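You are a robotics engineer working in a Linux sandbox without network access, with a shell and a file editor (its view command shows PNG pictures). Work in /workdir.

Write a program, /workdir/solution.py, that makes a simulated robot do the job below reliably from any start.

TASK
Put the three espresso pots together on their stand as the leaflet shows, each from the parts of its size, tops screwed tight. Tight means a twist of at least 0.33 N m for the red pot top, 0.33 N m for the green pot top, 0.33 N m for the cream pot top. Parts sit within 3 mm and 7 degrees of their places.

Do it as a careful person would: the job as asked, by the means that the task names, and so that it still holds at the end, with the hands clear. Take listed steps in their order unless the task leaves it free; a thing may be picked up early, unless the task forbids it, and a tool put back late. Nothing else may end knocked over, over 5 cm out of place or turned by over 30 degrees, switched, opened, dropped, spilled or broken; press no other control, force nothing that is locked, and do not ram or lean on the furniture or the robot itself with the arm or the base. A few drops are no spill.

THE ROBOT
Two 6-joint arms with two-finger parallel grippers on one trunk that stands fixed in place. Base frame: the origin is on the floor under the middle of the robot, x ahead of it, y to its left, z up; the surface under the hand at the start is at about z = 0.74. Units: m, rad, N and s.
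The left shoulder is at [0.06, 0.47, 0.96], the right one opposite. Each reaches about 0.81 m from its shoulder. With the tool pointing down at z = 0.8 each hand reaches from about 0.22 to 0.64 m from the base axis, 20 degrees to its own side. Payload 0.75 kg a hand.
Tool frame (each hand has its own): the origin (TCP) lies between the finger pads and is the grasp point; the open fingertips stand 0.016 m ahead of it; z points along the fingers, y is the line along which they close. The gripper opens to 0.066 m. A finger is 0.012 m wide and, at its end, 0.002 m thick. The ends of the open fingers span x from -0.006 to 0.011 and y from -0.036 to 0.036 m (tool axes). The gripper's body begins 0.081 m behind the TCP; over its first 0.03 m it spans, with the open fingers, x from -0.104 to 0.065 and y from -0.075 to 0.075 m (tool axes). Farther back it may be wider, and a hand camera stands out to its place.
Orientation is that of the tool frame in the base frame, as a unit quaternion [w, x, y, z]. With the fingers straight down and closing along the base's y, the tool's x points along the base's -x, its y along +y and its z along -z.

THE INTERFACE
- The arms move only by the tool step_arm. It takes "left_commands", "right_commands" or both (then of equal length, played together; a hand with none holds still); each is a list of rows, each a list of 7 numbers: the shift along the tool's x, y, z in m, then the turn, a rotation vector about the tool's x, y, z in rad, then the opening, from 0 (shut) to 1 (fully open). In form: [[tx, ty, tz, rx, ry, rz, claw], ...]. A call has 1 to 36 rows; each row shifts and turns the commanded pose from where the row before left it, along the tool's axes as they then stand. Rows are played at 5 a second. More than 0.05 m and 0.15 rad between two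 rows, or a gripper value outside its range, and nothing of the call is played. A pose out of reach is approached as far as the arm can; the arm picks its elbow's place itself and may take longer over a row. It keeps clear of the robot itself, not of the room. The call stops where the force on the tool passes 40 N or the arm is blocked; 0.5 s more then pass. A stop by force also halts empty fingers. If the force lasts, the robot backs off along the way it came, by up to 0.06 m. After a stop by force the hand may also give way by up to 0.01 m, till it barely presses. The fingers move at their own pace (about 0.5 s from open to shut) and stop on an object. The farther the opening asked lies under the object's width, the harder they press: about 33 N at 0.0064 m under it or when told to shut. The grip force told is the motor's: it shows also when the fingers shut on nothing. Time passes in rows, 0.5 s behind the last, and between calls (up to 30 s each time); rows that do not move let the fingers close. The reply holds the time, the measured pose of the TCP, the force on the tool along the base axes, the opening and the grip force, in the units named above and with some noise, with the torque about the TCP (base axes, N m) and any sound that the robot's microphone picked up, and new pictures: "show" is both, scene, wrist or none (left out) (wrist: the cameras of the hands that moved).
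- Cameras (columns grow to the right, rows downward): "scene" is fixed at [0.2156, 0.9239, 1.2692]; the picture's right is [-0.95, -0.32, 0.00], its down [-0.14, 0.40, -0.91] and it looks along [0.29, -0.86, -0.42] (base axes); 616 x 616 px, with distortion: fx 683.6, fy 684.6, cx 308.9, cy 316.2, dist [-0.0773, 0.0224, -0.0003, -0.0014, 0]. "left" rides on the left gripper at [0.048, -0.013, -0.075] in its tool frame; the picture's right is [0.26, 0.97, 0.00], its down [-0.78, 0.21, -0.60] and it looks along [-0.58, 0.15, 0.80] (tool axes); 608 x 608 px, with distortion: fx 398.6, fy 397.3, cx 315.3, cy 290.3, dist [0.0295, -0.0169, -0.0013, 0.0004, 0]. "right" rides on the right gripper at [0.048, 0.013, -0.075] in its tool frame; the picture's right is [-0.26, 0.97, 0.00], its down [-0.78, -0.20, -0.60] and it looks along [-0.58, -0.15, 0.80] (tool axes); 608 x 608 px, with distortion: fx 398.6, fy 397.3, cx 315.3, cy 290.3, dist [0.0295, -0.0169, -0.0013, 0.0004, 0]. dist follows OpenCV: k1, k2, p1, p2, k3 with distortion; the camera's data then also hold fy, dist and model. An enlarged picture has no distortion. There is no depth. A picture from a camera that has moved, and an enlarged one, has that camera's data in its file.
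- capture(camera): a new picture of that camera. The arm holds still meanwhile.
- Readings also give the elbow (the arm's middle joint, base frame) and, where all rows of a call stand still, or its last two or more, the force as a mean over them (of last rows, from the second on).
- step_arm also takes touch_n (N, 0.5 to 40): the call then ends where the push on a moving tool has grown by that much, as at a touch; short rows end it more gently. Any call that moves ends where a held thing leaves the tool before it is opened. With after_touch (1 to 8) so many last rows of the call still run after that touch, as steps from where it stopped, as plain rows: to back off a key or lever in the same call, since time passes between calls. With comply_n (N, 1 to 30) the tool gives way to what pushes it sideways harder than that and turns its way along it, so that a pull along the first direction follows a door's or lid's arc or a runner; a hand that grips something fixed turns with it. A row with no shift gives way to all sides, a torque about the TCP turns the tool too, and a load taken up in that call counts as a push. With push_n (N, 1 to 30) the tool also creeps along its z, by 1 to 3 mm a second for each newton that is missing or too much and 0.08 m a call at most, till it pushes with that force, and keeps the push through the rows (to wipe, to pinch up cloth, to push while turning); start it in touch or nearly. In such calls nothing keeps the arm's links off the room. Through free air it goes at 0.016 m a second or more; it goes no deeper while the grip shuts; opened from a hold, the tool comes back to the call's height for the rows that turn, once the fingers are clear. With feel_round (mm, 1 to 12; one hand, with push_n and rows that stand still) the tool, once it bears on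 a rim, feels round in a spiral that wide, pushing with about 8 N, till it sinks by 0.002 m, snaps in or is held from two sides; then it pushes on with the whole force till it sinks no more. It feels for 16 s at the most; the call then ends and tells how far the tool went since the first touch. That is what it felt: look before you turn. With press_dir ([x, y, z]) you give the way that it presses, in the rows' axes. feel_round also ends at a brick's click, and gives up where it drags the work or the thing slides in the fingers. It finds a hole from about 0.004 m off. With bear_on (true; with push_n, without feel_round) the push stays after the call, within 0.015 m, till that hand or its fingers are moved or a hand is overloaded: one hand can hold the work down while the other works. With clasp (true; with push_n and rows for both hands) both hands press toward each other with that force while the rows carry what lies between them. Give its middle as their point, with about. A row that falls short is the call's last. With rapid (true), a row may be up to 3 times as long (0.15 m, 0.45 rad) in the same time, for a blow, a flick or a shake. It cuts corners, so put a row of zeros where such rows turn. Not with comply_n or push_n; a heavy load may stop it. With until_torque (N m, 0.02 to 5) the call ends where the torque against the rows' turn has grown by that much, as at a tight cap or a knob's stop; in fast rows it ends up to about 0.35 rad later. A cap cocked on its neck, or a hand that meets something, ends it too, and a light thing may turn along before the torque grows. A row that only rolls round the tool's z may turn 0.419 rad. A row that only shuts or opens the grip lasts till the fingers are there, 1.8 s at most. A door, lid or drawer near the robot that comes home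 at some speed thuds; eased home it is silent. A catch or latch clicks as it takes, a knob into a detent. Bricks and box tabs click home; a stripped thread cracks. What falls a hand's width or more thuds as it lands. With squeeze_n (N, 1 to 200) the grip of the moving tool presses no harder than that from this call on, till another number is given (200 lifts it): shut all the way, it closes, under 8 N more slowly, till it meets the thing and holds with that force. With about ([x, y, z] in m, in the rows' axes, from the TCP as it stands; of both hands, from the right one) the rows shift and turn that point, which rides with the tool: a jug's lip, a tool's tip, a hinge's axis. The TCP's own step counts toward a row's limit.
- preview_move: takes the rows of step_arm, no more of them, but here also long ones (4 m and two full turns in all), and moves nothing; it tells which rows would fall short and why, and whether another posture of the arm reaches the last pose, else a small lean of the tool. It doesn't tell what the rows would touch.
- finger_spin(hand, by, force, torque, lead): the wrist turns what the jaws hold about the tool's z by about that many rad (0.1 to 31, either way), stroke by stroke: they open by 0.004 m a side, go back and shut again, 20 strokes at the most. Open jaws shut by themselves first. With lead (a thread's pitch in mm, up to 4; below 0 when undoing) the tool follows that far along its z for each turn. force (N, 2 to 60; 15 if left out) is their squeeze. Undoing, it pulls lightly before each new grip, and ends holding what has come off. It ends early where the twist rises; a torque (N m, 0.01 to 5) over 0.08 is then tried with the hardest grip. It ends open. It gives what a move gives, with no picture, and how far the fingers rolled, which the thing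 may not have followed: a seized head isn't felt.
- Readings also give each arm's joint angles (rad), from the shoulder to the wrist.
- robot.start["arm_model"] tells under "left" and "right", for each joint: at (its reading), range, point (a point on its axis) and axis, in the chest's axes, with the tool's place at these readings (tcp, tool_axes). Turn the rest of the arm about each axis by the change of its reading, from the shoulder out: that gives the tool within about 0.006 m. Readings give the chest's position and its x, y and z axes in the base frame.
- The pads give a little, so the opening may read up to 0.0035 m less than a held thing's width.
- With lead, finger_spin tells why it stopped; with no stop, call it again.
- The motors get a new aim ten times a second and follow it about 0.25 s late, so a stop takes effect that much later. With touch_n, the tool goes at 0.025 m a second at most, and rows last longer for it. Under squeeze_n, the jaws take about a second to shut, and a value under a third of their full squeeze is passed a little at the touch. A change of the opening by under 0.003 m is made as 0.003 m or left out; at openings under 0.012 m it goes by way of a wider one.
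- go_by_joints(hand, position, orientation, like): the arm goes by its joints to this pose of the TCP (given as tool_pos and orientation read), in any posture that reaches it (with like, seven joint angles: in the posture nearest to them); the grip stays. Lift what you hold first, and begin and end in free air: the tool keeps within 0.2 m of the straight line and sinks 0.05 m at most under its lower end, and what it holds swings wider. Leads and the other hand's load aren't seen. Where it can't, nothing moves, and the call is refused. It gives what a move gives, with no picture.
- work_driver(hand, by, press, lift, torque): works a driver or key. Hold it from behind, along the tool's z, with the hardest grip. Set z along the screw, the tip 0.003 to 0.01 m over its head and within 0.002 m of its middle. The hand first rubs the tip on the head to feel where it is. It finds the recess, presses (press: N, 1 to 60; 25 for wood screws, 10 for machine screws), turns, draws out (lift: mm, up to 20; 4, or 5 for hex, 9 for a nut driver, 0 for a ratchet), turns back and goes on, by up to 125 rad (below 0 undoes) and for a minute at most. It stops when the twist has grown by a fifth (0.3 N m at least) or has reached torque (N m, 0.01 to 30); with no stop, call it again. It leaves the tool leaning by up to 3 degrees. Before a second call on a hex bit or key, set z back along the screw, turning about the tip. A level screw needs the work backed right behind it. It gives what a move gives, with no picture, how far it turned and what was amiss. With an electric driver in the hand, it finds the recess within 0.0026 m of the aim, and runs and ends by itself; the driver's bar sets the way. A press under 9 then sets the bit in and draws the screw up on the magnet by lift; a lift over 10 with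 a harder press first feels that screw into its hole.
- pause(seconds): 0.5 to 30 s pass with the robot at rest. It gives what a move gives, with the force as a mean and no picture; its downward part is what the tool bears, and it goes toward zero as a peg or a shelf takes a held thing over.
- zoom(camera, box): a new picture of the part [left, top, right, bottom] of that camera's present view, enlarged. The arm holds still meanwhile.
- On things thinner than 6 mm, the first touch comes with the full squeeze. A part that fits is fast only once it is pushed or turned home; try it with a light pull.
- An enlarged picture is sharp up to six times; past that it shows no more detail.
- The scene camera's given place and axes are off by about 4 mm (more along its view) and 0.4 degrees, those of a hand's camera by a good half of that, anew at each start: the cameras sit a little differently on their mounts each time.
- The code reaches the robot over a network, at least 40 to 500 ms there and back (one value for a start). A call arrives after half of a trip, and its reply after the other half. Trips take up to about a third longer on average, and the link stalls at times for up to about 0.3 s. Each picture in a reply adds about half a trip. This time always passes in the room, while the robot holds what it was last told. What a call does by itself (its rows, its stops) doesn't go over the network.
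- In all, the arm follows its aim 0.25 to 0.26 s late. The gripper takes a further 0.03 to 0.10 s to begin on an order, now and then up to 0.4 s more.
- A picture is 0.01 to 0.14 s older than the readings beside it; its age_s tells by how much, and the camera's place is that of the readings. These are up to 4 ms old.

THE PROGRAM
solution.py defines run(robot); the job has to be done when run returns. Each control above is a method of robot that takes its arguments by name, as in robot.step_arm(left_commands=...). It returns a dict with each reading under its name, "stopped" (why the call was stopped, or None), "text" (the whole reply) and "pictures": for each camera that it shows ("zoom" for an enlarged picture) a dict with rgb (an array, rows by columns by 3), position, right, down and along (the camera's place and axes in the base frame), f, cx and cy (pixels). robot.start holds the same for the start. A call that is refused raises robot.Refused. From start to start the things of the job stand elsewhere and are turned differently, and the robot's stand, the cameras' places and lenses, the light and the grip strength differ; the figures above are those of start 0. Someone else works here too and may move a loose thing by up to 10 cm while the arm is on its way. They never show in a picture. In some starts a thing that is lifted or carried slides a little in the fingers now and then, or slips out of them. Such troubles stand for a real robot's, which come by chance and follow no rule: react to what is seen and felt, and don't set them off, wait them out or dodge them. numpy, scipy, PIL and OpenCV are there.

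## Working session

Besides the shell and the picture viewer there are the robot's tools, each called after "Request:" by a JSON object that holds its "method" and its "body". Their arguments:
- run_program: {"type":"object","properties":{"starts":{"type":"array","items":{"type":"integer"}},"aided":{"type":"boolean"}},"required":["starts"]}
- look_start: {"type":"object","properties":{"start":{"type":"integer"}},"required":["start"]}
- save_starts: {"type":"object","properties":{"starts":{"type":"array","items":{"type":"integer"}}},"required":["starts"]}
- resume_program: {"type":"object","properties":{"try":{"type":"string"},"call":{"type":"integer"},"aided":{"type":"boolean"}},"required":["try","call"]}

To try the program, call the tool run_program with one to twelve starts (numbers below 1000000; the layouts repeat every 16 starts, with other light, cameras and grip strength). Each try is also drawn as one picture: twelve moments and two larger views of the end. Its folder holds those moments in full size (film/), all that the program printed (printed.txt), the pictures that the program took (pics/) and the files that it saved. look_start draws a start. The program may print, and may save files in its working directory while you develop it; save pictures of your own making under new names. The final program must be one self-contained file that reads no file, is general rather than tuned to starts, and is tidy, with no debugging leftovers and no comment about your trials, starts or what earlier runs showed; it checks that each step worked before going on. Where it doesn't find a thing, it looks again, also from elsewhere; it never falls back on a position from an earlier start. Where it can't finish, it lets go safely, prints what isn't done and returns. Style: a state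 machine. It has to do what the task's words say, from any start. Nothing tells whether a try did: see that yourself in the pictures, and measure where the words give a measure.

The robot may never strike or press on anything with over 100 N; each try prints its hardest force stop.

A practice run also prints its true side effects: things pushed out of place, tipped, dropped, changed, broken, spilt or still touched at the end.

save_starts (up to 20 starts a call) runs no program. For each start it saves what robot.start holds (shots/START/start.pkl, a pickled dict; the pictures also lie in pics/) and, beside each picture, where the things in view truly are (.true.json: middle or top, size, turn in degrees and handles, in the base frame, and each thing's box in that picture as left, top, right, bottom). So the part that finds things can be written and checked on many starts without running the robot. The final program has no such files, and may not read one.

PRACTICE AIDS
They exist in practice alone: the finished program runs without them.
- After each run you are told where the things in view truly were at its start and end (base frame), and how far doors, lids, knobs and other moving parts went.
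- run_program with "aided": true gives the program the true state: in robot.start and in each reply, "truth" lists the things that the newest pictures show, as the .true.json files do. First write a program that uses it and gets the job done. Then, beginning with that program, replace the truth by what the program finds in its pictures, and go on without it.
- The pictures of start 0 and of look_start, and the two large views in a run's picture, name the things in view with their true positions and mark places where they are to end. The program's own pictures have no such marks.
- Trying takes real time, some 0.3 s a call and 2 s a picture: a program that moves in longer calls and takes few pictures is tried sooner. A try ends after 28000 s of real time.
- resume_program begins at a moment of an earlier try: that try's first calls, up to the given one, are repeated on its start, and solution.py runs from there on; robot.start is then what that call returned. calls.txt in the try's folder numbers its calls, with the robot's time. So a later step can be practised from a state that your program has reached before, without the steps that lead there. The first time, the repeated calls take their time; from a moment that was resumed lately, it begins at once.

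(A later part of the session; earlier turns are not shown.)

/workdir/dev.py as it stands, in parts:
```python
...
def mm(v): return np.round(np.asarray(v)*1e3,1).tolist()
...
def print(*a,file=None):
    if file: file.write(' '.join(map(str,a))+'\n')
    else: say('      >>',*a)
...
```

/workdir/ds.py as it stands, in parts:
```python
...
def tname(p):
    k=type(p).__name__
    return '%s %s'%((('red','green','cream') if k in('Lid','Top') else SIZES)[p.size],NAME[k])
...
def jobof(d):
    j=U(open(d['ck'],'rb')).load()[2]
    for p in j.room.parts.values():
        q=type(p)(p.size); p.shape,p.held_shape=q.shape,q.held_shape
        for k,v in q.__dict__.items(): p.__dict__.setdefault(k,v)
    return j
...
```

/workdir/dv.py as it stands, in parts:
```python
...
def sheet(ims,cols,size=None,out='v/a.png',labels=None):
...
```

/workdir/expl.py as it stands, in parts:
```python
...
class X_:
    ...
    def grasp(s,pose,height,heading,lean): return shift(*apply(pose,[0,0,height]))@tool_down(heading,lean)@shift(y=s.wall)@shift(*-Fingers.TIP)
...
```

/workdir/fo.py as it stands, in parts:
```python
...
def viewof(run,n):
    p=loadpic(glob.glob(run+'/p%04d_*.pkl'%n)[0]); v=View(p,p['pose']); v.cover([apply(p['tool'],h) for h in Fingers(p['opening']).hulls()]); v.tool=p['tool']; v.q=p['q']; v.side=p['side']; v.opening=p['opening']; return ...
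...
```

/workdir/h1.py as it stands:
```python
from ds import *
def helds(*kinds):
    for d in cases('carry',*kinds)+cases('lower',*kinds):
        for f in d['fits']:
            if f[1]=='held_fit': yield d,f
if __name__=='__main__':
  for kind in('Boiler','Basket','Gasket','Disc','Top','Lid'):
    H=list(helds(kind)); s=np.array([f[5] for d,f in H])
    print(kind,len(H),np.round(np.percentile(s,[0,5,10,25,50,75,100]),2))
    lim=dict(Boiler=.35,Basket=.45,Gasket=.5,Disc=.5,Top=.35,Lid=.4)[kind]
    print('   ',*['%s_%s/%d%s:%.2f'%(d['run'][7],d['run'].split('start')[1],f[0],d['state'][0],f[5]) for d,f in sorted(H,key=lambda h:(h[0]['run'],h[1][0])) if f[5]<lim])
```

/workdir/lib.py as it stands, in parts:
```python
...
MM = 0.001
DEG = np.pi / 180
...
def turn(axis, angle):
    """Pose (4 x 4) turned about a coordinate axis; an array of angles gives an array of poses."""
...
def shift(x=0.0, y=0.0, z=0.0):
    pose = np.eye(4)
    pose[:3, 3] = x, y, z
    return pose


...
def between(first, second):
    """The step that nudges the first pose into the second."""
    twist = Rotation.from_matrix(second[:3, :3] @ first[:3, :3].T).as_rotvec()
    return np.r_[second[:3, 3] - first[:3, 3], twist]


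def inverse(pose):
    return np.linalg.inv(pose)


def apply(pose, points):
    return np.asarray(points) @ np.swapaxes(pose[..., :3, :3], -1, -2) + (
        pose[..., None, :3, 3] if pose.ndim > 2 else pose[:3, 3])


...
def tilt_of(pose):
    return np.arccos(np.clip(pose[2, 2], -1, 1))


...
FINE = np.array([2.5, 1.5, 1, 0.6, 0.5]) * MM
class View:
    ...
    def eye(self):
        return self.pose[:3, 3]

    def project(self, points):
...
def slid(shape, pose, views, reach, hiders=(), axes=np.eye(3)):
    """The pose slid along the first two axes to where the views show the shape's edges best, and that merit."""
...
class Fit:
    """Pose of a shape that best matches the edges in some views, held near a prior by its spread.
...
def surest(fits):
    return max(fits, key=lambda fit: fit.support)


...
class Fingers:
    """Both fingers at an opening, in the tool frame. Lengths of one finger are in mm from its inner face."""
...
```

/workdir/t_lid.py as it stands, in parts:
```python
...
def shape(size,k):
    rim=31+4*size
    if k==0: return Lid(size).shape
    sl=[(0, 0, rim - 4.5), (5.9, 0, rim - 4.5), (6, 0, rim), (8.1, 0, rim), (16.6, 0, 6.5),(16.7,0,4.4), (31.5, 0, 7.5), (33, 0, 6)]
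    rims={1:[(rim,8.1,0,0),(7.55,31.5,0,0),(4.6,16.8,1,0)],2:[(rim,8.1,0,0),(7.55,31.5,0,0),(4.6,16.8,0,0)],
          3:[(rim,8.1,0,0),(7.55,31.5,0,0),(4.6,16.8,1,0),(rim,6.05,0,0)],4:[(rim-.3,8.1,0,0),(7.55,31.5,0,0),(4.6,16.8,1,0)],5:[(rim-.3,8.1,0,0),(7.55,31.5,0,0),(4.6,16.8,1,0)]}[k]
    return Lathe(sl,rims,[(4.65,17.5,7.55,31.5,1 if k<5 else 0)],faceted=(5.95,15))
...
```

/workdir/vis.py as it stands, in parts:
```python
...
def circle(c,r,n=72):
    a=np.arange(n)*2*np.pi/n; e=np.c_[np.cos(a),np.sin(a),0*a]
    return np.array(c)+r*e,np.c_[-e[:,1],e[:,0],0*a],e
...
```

View /workdir/v/a.png

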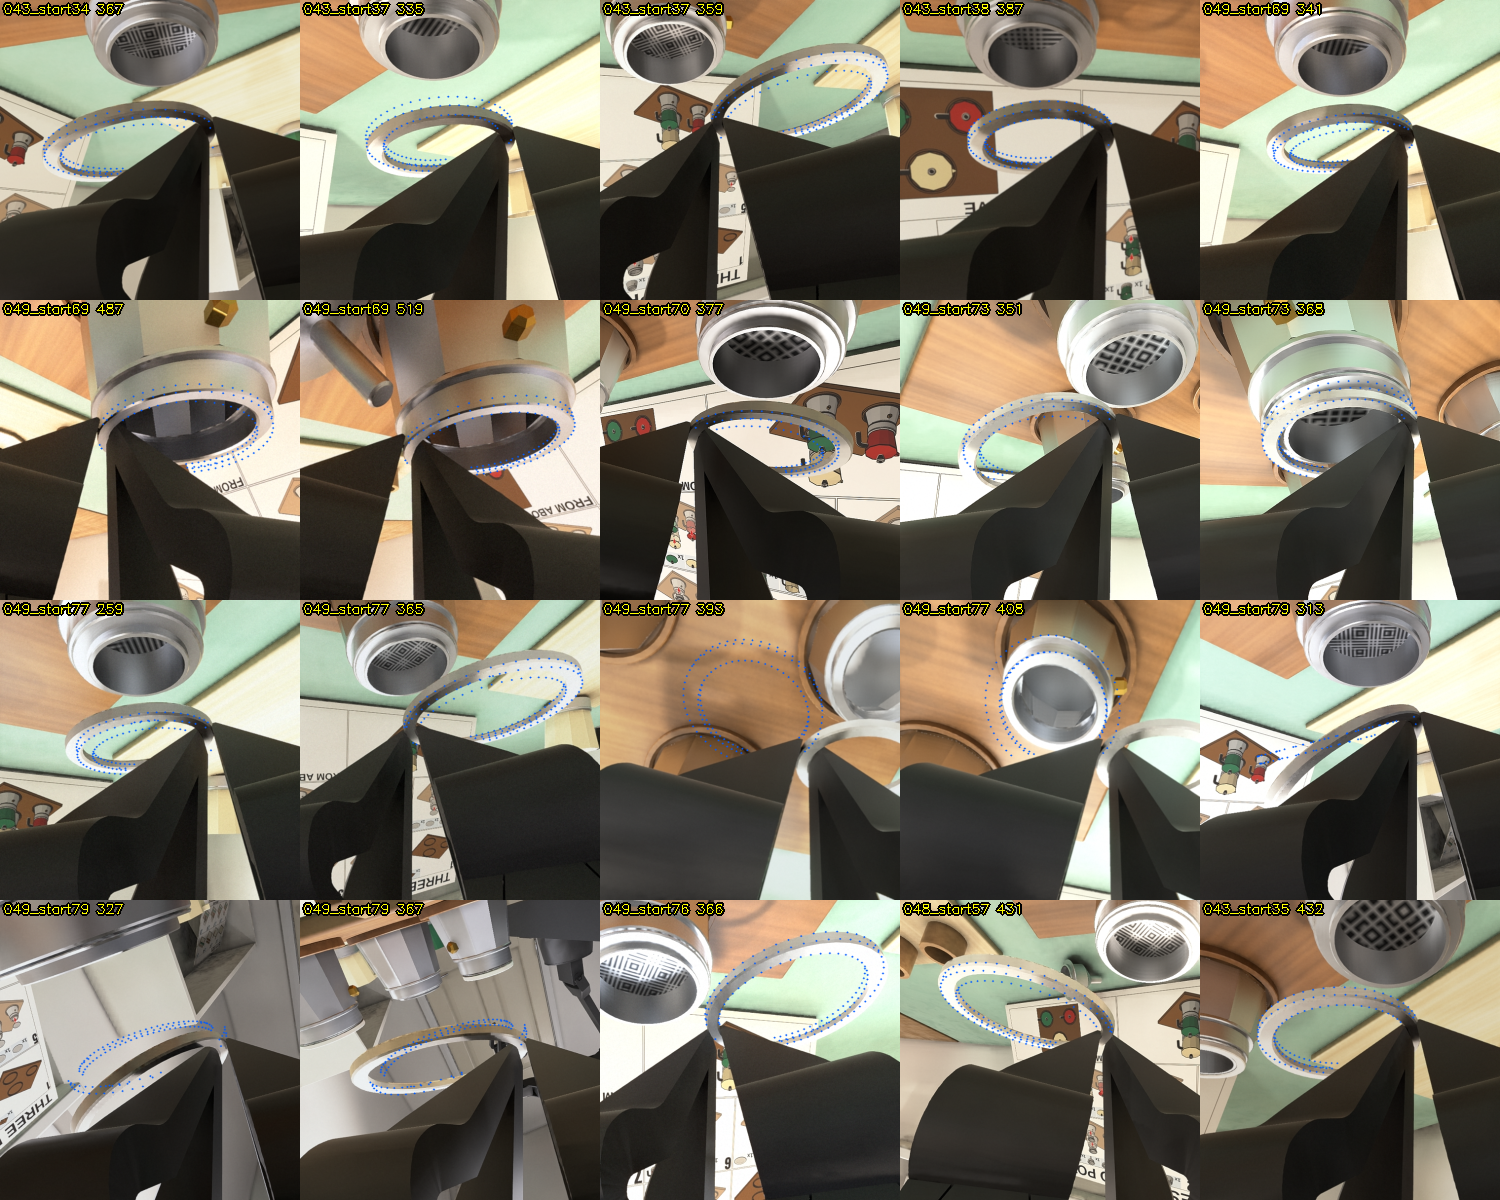

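```bash
cd /workdir; cat > h2.py <<'E'
from h1 import *
import time
def wide(part,view,tool,prior,top=10):
    pads = tool @ shift(*Fingers.TIP) @ shift(z=-part.bite)
    moves=[shift(z=z*MM)@turn(Y,s*DEG)@turn(X,t*DEG)@turn(Z,w*DEG) for z,s,t,w in itertools.product(*GRID)]
    finds=sorted((slid(part.held_shape,p,[view],8*MM,axes=tool[:3,:3]) for p in pads@np.array(moves)@inverse(pads)@prior),key=lambda f:-f[1])
    return surest(Fit(part.held_shape,p,PLAY or part.PLAY,[view],FINE[1:],axes=tool[:3,:3]) for p,_ in finds[:top])
def rel(tool,part,a,b):
    pads = tool @ shift(*Fingers.TIP) @ shift(z=-part.bite)
    m=inverse(pads)@b@inverse(a)@pads; s=between(np.eye(4),m)
    return np.round(np.r_[s[:3]*1e3,s[3:]/DEG]).astype(int).tolist()
if __name__=='__main__':
  kind=sys.argv[1]; lim=float(sys.argv[2]); ims=[]; lab=[]
  GRID={'Gasket':((-3,0,3),(-20,-10,0,10,20),(-20,-10,0,10,20),(0,)),'Basket':((0,),(-20,-10,0,10,20),(-21,-14,-7,0,7,14,21),(-10,0,10)),'Top':((0,4),(-30,-20,-10,0,10,20,30),(-8,0,8),(-8,0,8))}[kind]
  PLAY={'Basket':(.002,.001,.002,.1,.1,.1)}.get(kind)
  for d,f in sorted(helds(kind),key=lambda h:(h[0]['run'],h[1][0])):
    if f[5]>=lim or d['state']!='carry': continue
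    j=jobof(d); p=j.part; v=viewof(d['run'],f[0]); t0=time.time()
    w=wide(p,v,v.tool,f[3]); T=d['T'].get(tname(p))
    c=lambda pose: mm(apply(pose,[0,0,p.shape.height/2])-T[0])
    nm='%s_%s/%d'%(d['run'][7],d['run'].split('start')[1],f[0])
    print(nm,'p%.2f'%np.arccos(-j.way.grasp[2,2]),'old %.2f'%f[5],rel(v.tool,p,f[3],f[4]),'new %.2f'%w.support,rel(v.tool,p,f[3],w.pose),'tilt %.0f/%s'%(tilt_of(w.pose)/DEG,T[1]),c(f[4]),c(w.pose),'%.1fs'%(time.time()-t0),flush=True)
    im=v.rgb.copy()
    for u in v.project(apply(w.pose,w.outlines[0].local)): cv2.circle(im,(int(u[0]*16),int(u[1]*16)),22,(0,90,255),-1,cv2.LINE_AA,4)
    ims.append(im); lab.append(nm+' %.2f'%w.support)
  sheet(ims[:20],5,300,labels=lab[:20]); sheet(ims[20:40] or ims[:1],5,300,labels=lab[20:40] or lab[:1],out='v/b.png')
E
python3 h2.py Gasket .56
```

```text
3_33/278 p0.80 old 0.55 [3, 0, -1, 1, 0, -1] new 0.58 [3, 0, -1, 1, 0, -1] tilt 2/1 [-1.7, -3.2, 0.3] [-1.7, -3.1, 0.3] 0.9s
3_34/367 p0.75 old 0.33 [1, 0, -1, 1, 1, -1] new 0.62 [1, 0, 2, 9, 1, 1] tilt 6/6 [2.9, 1.4, 1.3] [2.2, 0.1, 1.1] 0.7s
3_35/432 p0.55 old 0.48 [5, 0, 0, 1, 3, -1] new 0.74 [4, 0, -2, 2, 0, -1] tilt 2/2 [4.1, 2.2, -1.2] [3.4, 1.9, 0.7] 0.8s
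3_37/335 p0.75 old 0.38 [5, 0, -2, 2, -3, -2] new 0.45 [1, -2, 1, 7, -2, 2] tilt 5/4 [-4.7, -3.5, -2.1] [-2.4, -2.4, -1.0] 0.8s
3_37/359 p0.75 old 0.37 [1, 0, -2, 0, 1, 0] new 0.63 [2, 0, -3, 0, -1, 0] tilt 1/1 [-4.9, -3.3, 1.0] [-6.1, -4.4, 0.7] 0.8s
3_38/387 p0.65 old 0.38 [3, 0, -1, -1, 3, 1] new 0.67 [4, 0, -3, 0, 1, 0] tilt 0/0 [2.1, 4.4, -0.7] [1.3, 4.2, 0.7] 0.6s
3_38/436 p0.70 old 0.44 [2, 1, -1, 0, 2, 0] new 0.69 [2, 0, -2, -1, 0, 1] tilt 1/1 [0.7, 4.9, 0.1] [-0.4, 5.1, 1.4] 0.6s
3_42/471 p0.00 old 0.52 [2, 0, -1, 1, 1, 0] new 0.70 [2, 1, -2, 3, 0, 0] tilt 3/3 [-3.2, 6.7, -0.5] [-3.4, 6.7, 1.1] 0.5s
8_57/431 p0.75 old 0.40 [0, 0, -2, 0, 1, 0] new 0.64 [3, 0, -3, 0, 0, 0] tilt 1/1 [0.0, -8.2, 1.1] [-2.2, -6.7, 0.7] 0.7s
9_69/341 p0.70 old 0.33 [1, 0, -1, 1, 4, -1] new 0.65 [4, 0, -4, 1, 1, 0] tilt 1/1 [-4.3, -1.8, -0.0] [-6.2, -5.0, 0.6] 0.6s
9_69/487 p0.55 old 0.27 [3, 0, -2, 4, 0, -3] new 0.36 [5, 2, 4, 19, 10, -1] tilt 20/145 [106.1, 31.6, 102.1] [107.5, 26.4, 90.3] 0.6s
9_69/493 p0.55 old 0.33 [0, 1, 1, 3, 1, -2] new 0.37 [3, 1, -2, 9, 1, 1] tilt 7/145 [58.7, 27.7, 128.0] [58.3, 29.1, 128.1] 0.6s
9_69/499 p0.55 old 0.34 [0, 0, -1, 2, 2, -1] new 0.40 [1, -1, -3, 2, 0, -1] tilt 2/145 [130.1, 29.3, 77.1] [129.1, 30.8, 78.8] 0.7s
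9_69/505 p0.55 old 0.39 [0, 0, -1, 0, -1, 0] new 0.45 [1, -1, -3, 1, -1, -1] tilt 1/145 [82.9, 53.8, 132.1] [81.7, 55.4, 133.0] 0.8s
9_69/511 p0.55 old 0.42 [0, 0, -2, 2, 1, -1] new 0.45 [1, -1, -4, 1, 0, -1] tilt 2/145 [79.4, 4.9, 77.6] [77.8, 6.3, 79.3] 0.7s
9_69/517 p0.55 old 0.42 [0, 0, 0, 0, 0, 0] new 0.46 [0, -2, -3, 0, 0, 0] tilt 1/145 [80.6, 3.5, 78.0] [78.1, 4.8, 79.2] 0.6s
9_70/377 p0.75 old 0.37 [-1, 0, 0, 1, 0, 0] new 0.66 [4, 0, -4, -1, 0, 1] tilt 1/1 [5.4, 1.6, -0.1] [0.6, 5.8, 0.8] 0.5s
9_71/386 p0.70 old 0.43 [2, 0, 0, 0, 1, 0] new 0.68 [3, 0, -3, -1, 0, 1] tilt 1/1 [0.7, 7.5, -1.1] [-1.5, 6.1, 1.3] 0.9s
9_73/351 p0.60 old 0.28 [2, 0, 0, 3, 2, -2] new 0.70 [1, -1, 2, 18, -1, 1] tilt 14/14 [-1.2, -4.1, -2.8] [-3.1, -6.4, -0.3] 0.6s
9_75/406 p0.75 old 0.47 [2, -1, 1, 1, 0, -1] new 0.66 [3, 0, -3, -1, -1, 0] tilt 2/2 [5.1, -4.6, -1.6] [2.2, -5.8, 0.7] 0.7s
9_76/366 p0.60 old 0.49 [5, 0, -2, 1, 2, 0] new 0.65 [6, 0, -4, 0, 0, 0] tilt 1/1 [-1.3, 2.1, -0.1] [-2.1, 1.9, 1.5] 0.8s
9_77/259 p0.70 old 0.31 [0, 0, 0, 0, 2, 0] new 0.64 [5, 0, -4, 1, 3, -1] tilt 3/3 [3.5, 5.8, 0.4] [-0.2, 0.5, 1.1] 0.6s
9_77/365 p0.75 old 0.44 [2, 0, -3, 0, 3, 0] new 0.61 [4, 0, -3, -1, 1, 1] tilt 2/2 [1.1, 1.8, 2.1] [0.1, 0.9, 1.6] 0.8s
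9_77/393 p0.00 old 0.17 [5, 0, 5, 1, 14, 0] new 0.21 [8, 7, 3, 10, 20, -2] tilt 22/26 [-4.2, -38.4, -6.1] [-7.0, -31.7, -1.0] 0.8s
9_77/398 p0.00 old 0.20 [5, 0, 4, 1, 11, 0] new 0.23 [-4, 1, -2, 23, 19, -4] tilt 30/26 [-3.9, -38.7, -5.0] [7.2, -35.4, 9.2] 0.8s
9_77/403 p0.00 old 0.11 [0, 0, 1, -1, 1, 0] new 0.21 [-7, -5, -3, -20, 21, 3] tilt 30/26 [0.3, -39.4, -2.7] [4.6, -42.0, -4.1] 0.8s
9_77/408 p0.00 old 0.35 [4, 0, 7, 2, -10, 0] new 0.34 [5, 0, -2, -22, 0, 0] tilt 24/16 [-1.4, -38.6, -11.7] [-2.7, -36.8, -10.3] 0.8s
9_79/313 p0.75 old 0.28 [4, 0, 0, 0, 24, 0] new 0.26 [-3, -2, 0, -20, 20, 4] tilt 27/27 [7.4, 3.8, -12.1] [9.2, 12.2, -16.9] 0.7s
9_79/327 p0.75 old 0.14 [-2, -1, -1, 0, -4, 3] new 0.25 [-8, 0, 1, 20, -9, 1] tilt 9/45 [9.7, 15.0, -10.7] [9.1, 7.9, -4.2] 0.8s
9_79/332 p0.75 old 0.20 [-5, 0, 4, 0, -23, 0] new 0.24 [-7, 0, 0, 20, -10, 1] tilt 10/46 [11.6, 21.9, -3.4] [8.4, 6.7, -4.7] 1.0s
9_79/337 p0.75 old 0.23 [-4, 0, 4, 0, -23, -1] new 0.25 [-6, 0, -2, 20, -10, 1] tilt 10/45 [11.6, 21.0, -3.0] [7.6, 4.5, -4.7] 0.9s
9_79/342 p0.75 old 0.20 [-4, 0, 4, 0, -22, -2] new 0.24 [-4, -7, 2, 10, -21, 1] tilt 21/45 [11.0, 21.7, -2.1] [16.9, 13.2, -4.8] 0.9s
9_79/347 p0.75 old 0.22 [-4, 0, 4, 0, -23, -1] new 0.24 [-4, -2, -2, 0, -21, 0] tilt 21/45 [11.4, 21.3, -2.9] [11.8, 14.5, -4.2] 0.9s
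9_79/352 p0.75 old 0.21 [-4, 0, 4, 0, -23, -2] new 0.23 [-6, 2, -4, 20, 1, -2] tilt 3/45 [11.0, 21.2, -1.9] [5.0, 1.8, -3.2] 1.2s
9_79/357 p0.75 old 0.23 [-4, 0, 4, 0, -23, -2] new 0.26 [-3, -3, 0, 20, -21, 3] tilt 21/45 [11.3, 21.1, -2.5] [11.1, 6.9, -7.9] 1.0s
9_79/362 p0.75 old 0.24 [-4, 0, 4, 0, -23, -1] new 0.23 [-7, 0, -1, 20, 1, -2] tilt 3/45 [11.2, 21.0, -2.6] [7.5, 3.6, -2.6] 0.9s
9_79/367 p0.75 old 0.22 [-2, 0, -1, 0, -3, 2] new 0.26 [4, -6, 1, 10, -19, 2] tilt 19/41 [0.8, 9.8, -2.4] [7.7, 10.3, -6.4] 1.5s
```

View /workdir/v/a.png

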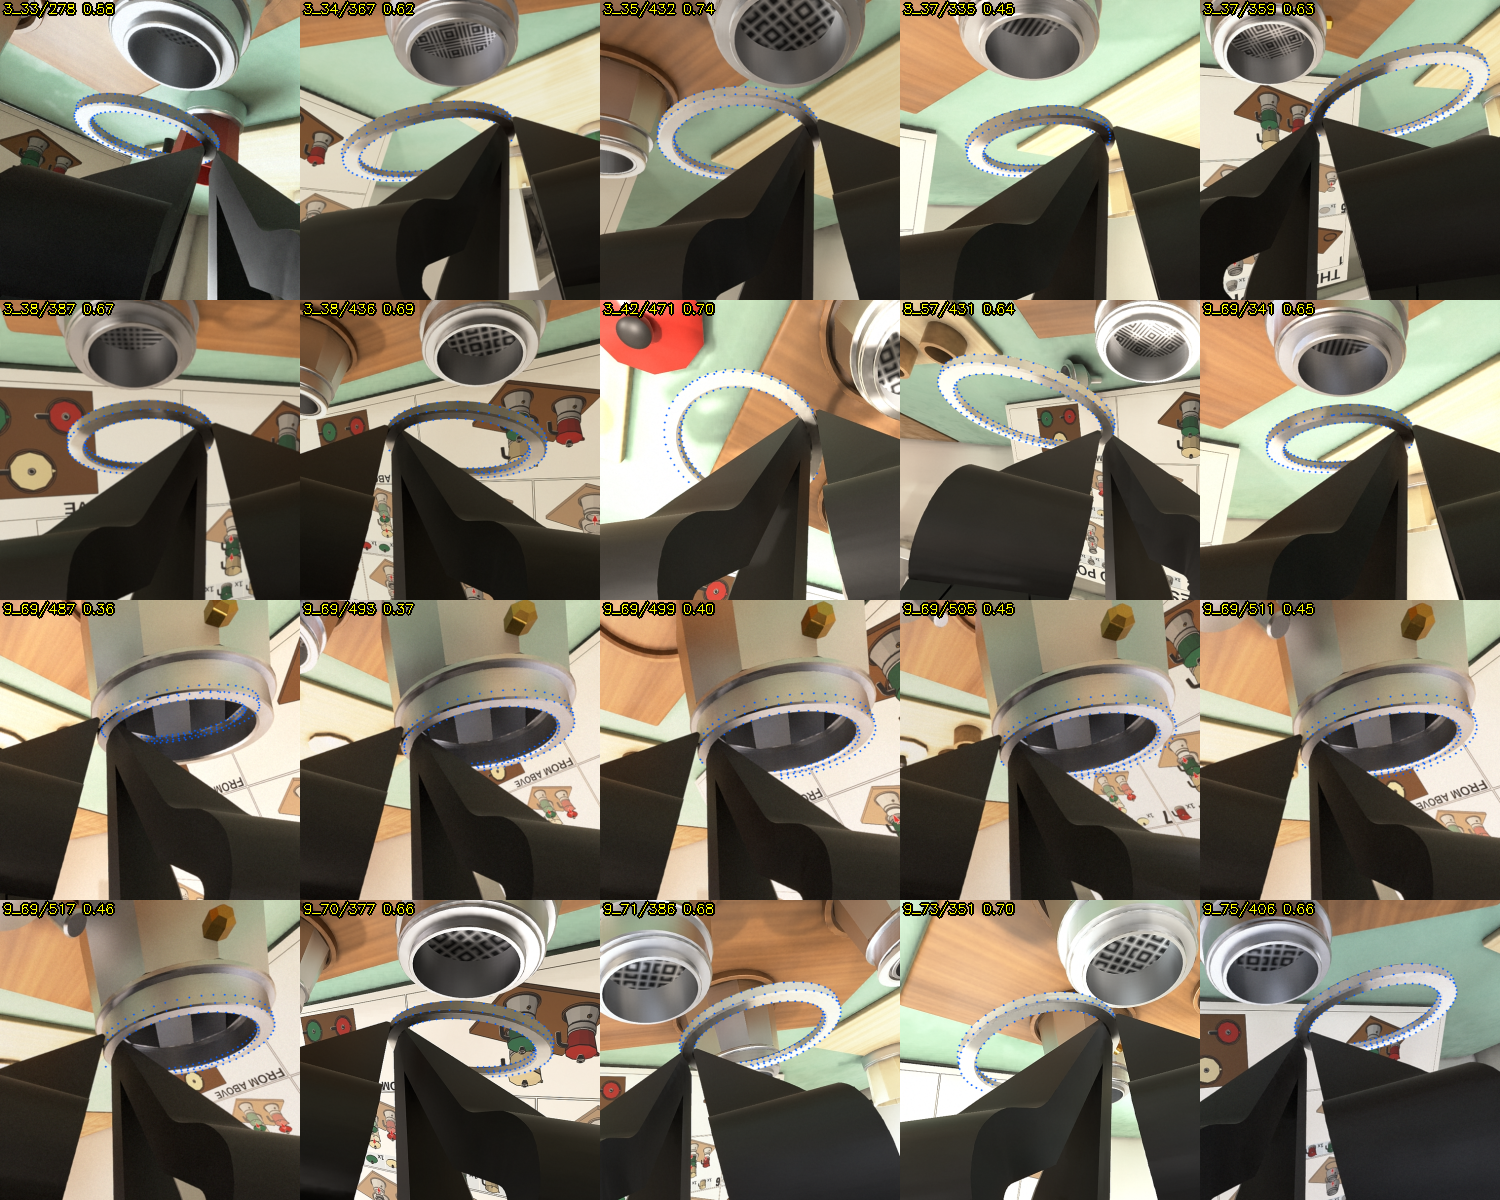

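```bash
cd /workdir; python3 h2.py Basket .5
```

```text
3_33/243 p1.00 old 0.49 [0, 0, 1, 0, 0, 0] new 0.63 [0, 0, 1, 0, 0, 0] tilt 1/0 [-1.6, -4.5, 0.9] [-1.9, -5.1, 1.0] 1.9s
3_35/312 p0.20 old 0.38 [0, 0, 1, 0, -1, 0] new 0.48 [-1, 0, 2, 0, -2, 10] tilt 3/5 [0.9, 3.0, 1.3] [2.6, 2.6, 0.1] 2.4s
3_36/288 p0.40 old 0.50 [0, 0, 0, 0, 0, -2] new 0.56 [-1, 0, 1, 1, 1, 0] tilt 2/2 [6.1, -1.0, 2.2] [6.9, -0.7, 1.5] 2.4s
3_36/356 p1.00 old 0.41 [2, -1, -2, 0, 0, 1] new 0.61 [3, 0, -3, -6, 1, -2] tilt 2/2 [9.3, -1.3, 1.7] [7.7, -0.1, 2.0] 1.7s
3_37/206 p1.00 old 0.46 [0, 0, -1, 0, 1, 0] new 0.74 [-2, 0, 3, -5, 1, -3] tilt 1/1 [-9.3, -5.7, 1.1] [-5.6, -3.5, 0.8] 2.5s
3_37/308 p0.80 old 0.43 [0, 0, 0, 0, -1, 1] new 0.70 [1, 0, -1, 8, 0, 9] tilt 1/1 [-4.0, -4.4, 1.1] [-5.7, -4.3, 1.1] 3.0s
3_41/540 p0.80 old 0.46 [0, 0, 0, 0, 1, 1] new 0.72 [0, 1, 1, -13, 0, -11] tilt 2/2 [-2.8, -5.2, 2.3] [-2.1, -5.5, 1.9] 2.5s
9_69/238 p1.20 old 0.45 [0, 0, -1, 0, -10, 0] new 0.66 [1, 0, -2, 1, -10, -2] tilt 9/9 [-5.1, -4.2, -0.1] [-5.5, -4.6, -0.1] 2.1s
9_69/265 p0.40 old 0.24 [1, 0, -1, 0, -1, 1] new 0.66 [0, 0, 2, -8, -3, 0] tilt 8/8 [-5.3, -8.5, 3.3] [-5.9, -4.2, 0.7] 2.5s
9_69/270 p0.40 old 0.27 [0, 0, 0, 0, 0, -1] new 0.55 [0, 0, 2, -8, -2, 0] tilt 8/8 [-5.4, -8.3, 2.8] [-6.2, -5.0, 0.8] 3.1s
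9_72/258 p0.70 old 0.41 [1, 0, -1, 0, 0, -1] new 0.75 [1, -1, -1, 12, -1, 11] tilt 2/2 [-5.1, 4.0, 2.1] [-4.8, 2.9, 2.2] 2.3s
9_73/206 p0.30 old 0.39 [3, 0, -1, 0, 0, -1] new 0.63 [3, 1, -2, -2, -1, 0] tilt 2/2 [-1.5, -6.6, -0.6] [-1.4, -5.7, 0.5] 1.4s
9_75/196 p0.30 old 0.29 [0, 0, -1, 0, 0, 1] new 0.69 [1, 1, -3, -6, 0, 0] tilt 6/6 [4.9, -5.9, -2.1] [2.4, -4.8, 0.0] 1.5s
9_75/222 p0.50 old 0.27 [0, 2, 0, 0, 11, -3] new 0.76 [1, 1, -4, -20, -4, -10] tilt 14/14 [4.9, -7.0, -2.0] [1.4, -4.0, 0.2] 2.7s
9_75/344 p0.50 old 0.49 [0, 0, 0, 0, -3, 3] new 0.73 [0, 0, 0, 1, -3, 9] tilt 4/5 [2.9, -5.7, 0.3] [2.8, -5.0, 0.3] 3.2s
9_76/205 p0.60 old 0.34 [-1, 0, 0, 0, 1, 1] new 0.71 [0, 1, -3, -14, 1, -10] tilt 5/5 [1.0, 2.7, -1.6] [-1.8, 2.3, 0.2] 2.1s
9_76/229 p0.50 old 0.28 [2, 0, -1, 0, -1, 0] new 0.73 [2, 1, 0, 1, -4, -11] tilt 7/7 [-2.2, 4.0, 1.0] [-2.4, 2.1, 0.2] 2.0s
9_79/190 p0.50 old 0.46 [0, 0, -2, 0, -1, -2] new 0.71 [0, -1, -2, 8, -1, 10] tilt 3/3 [3.5, 0.6, 0.3] [4.2, 0.4, 0.2] 1.8s
```

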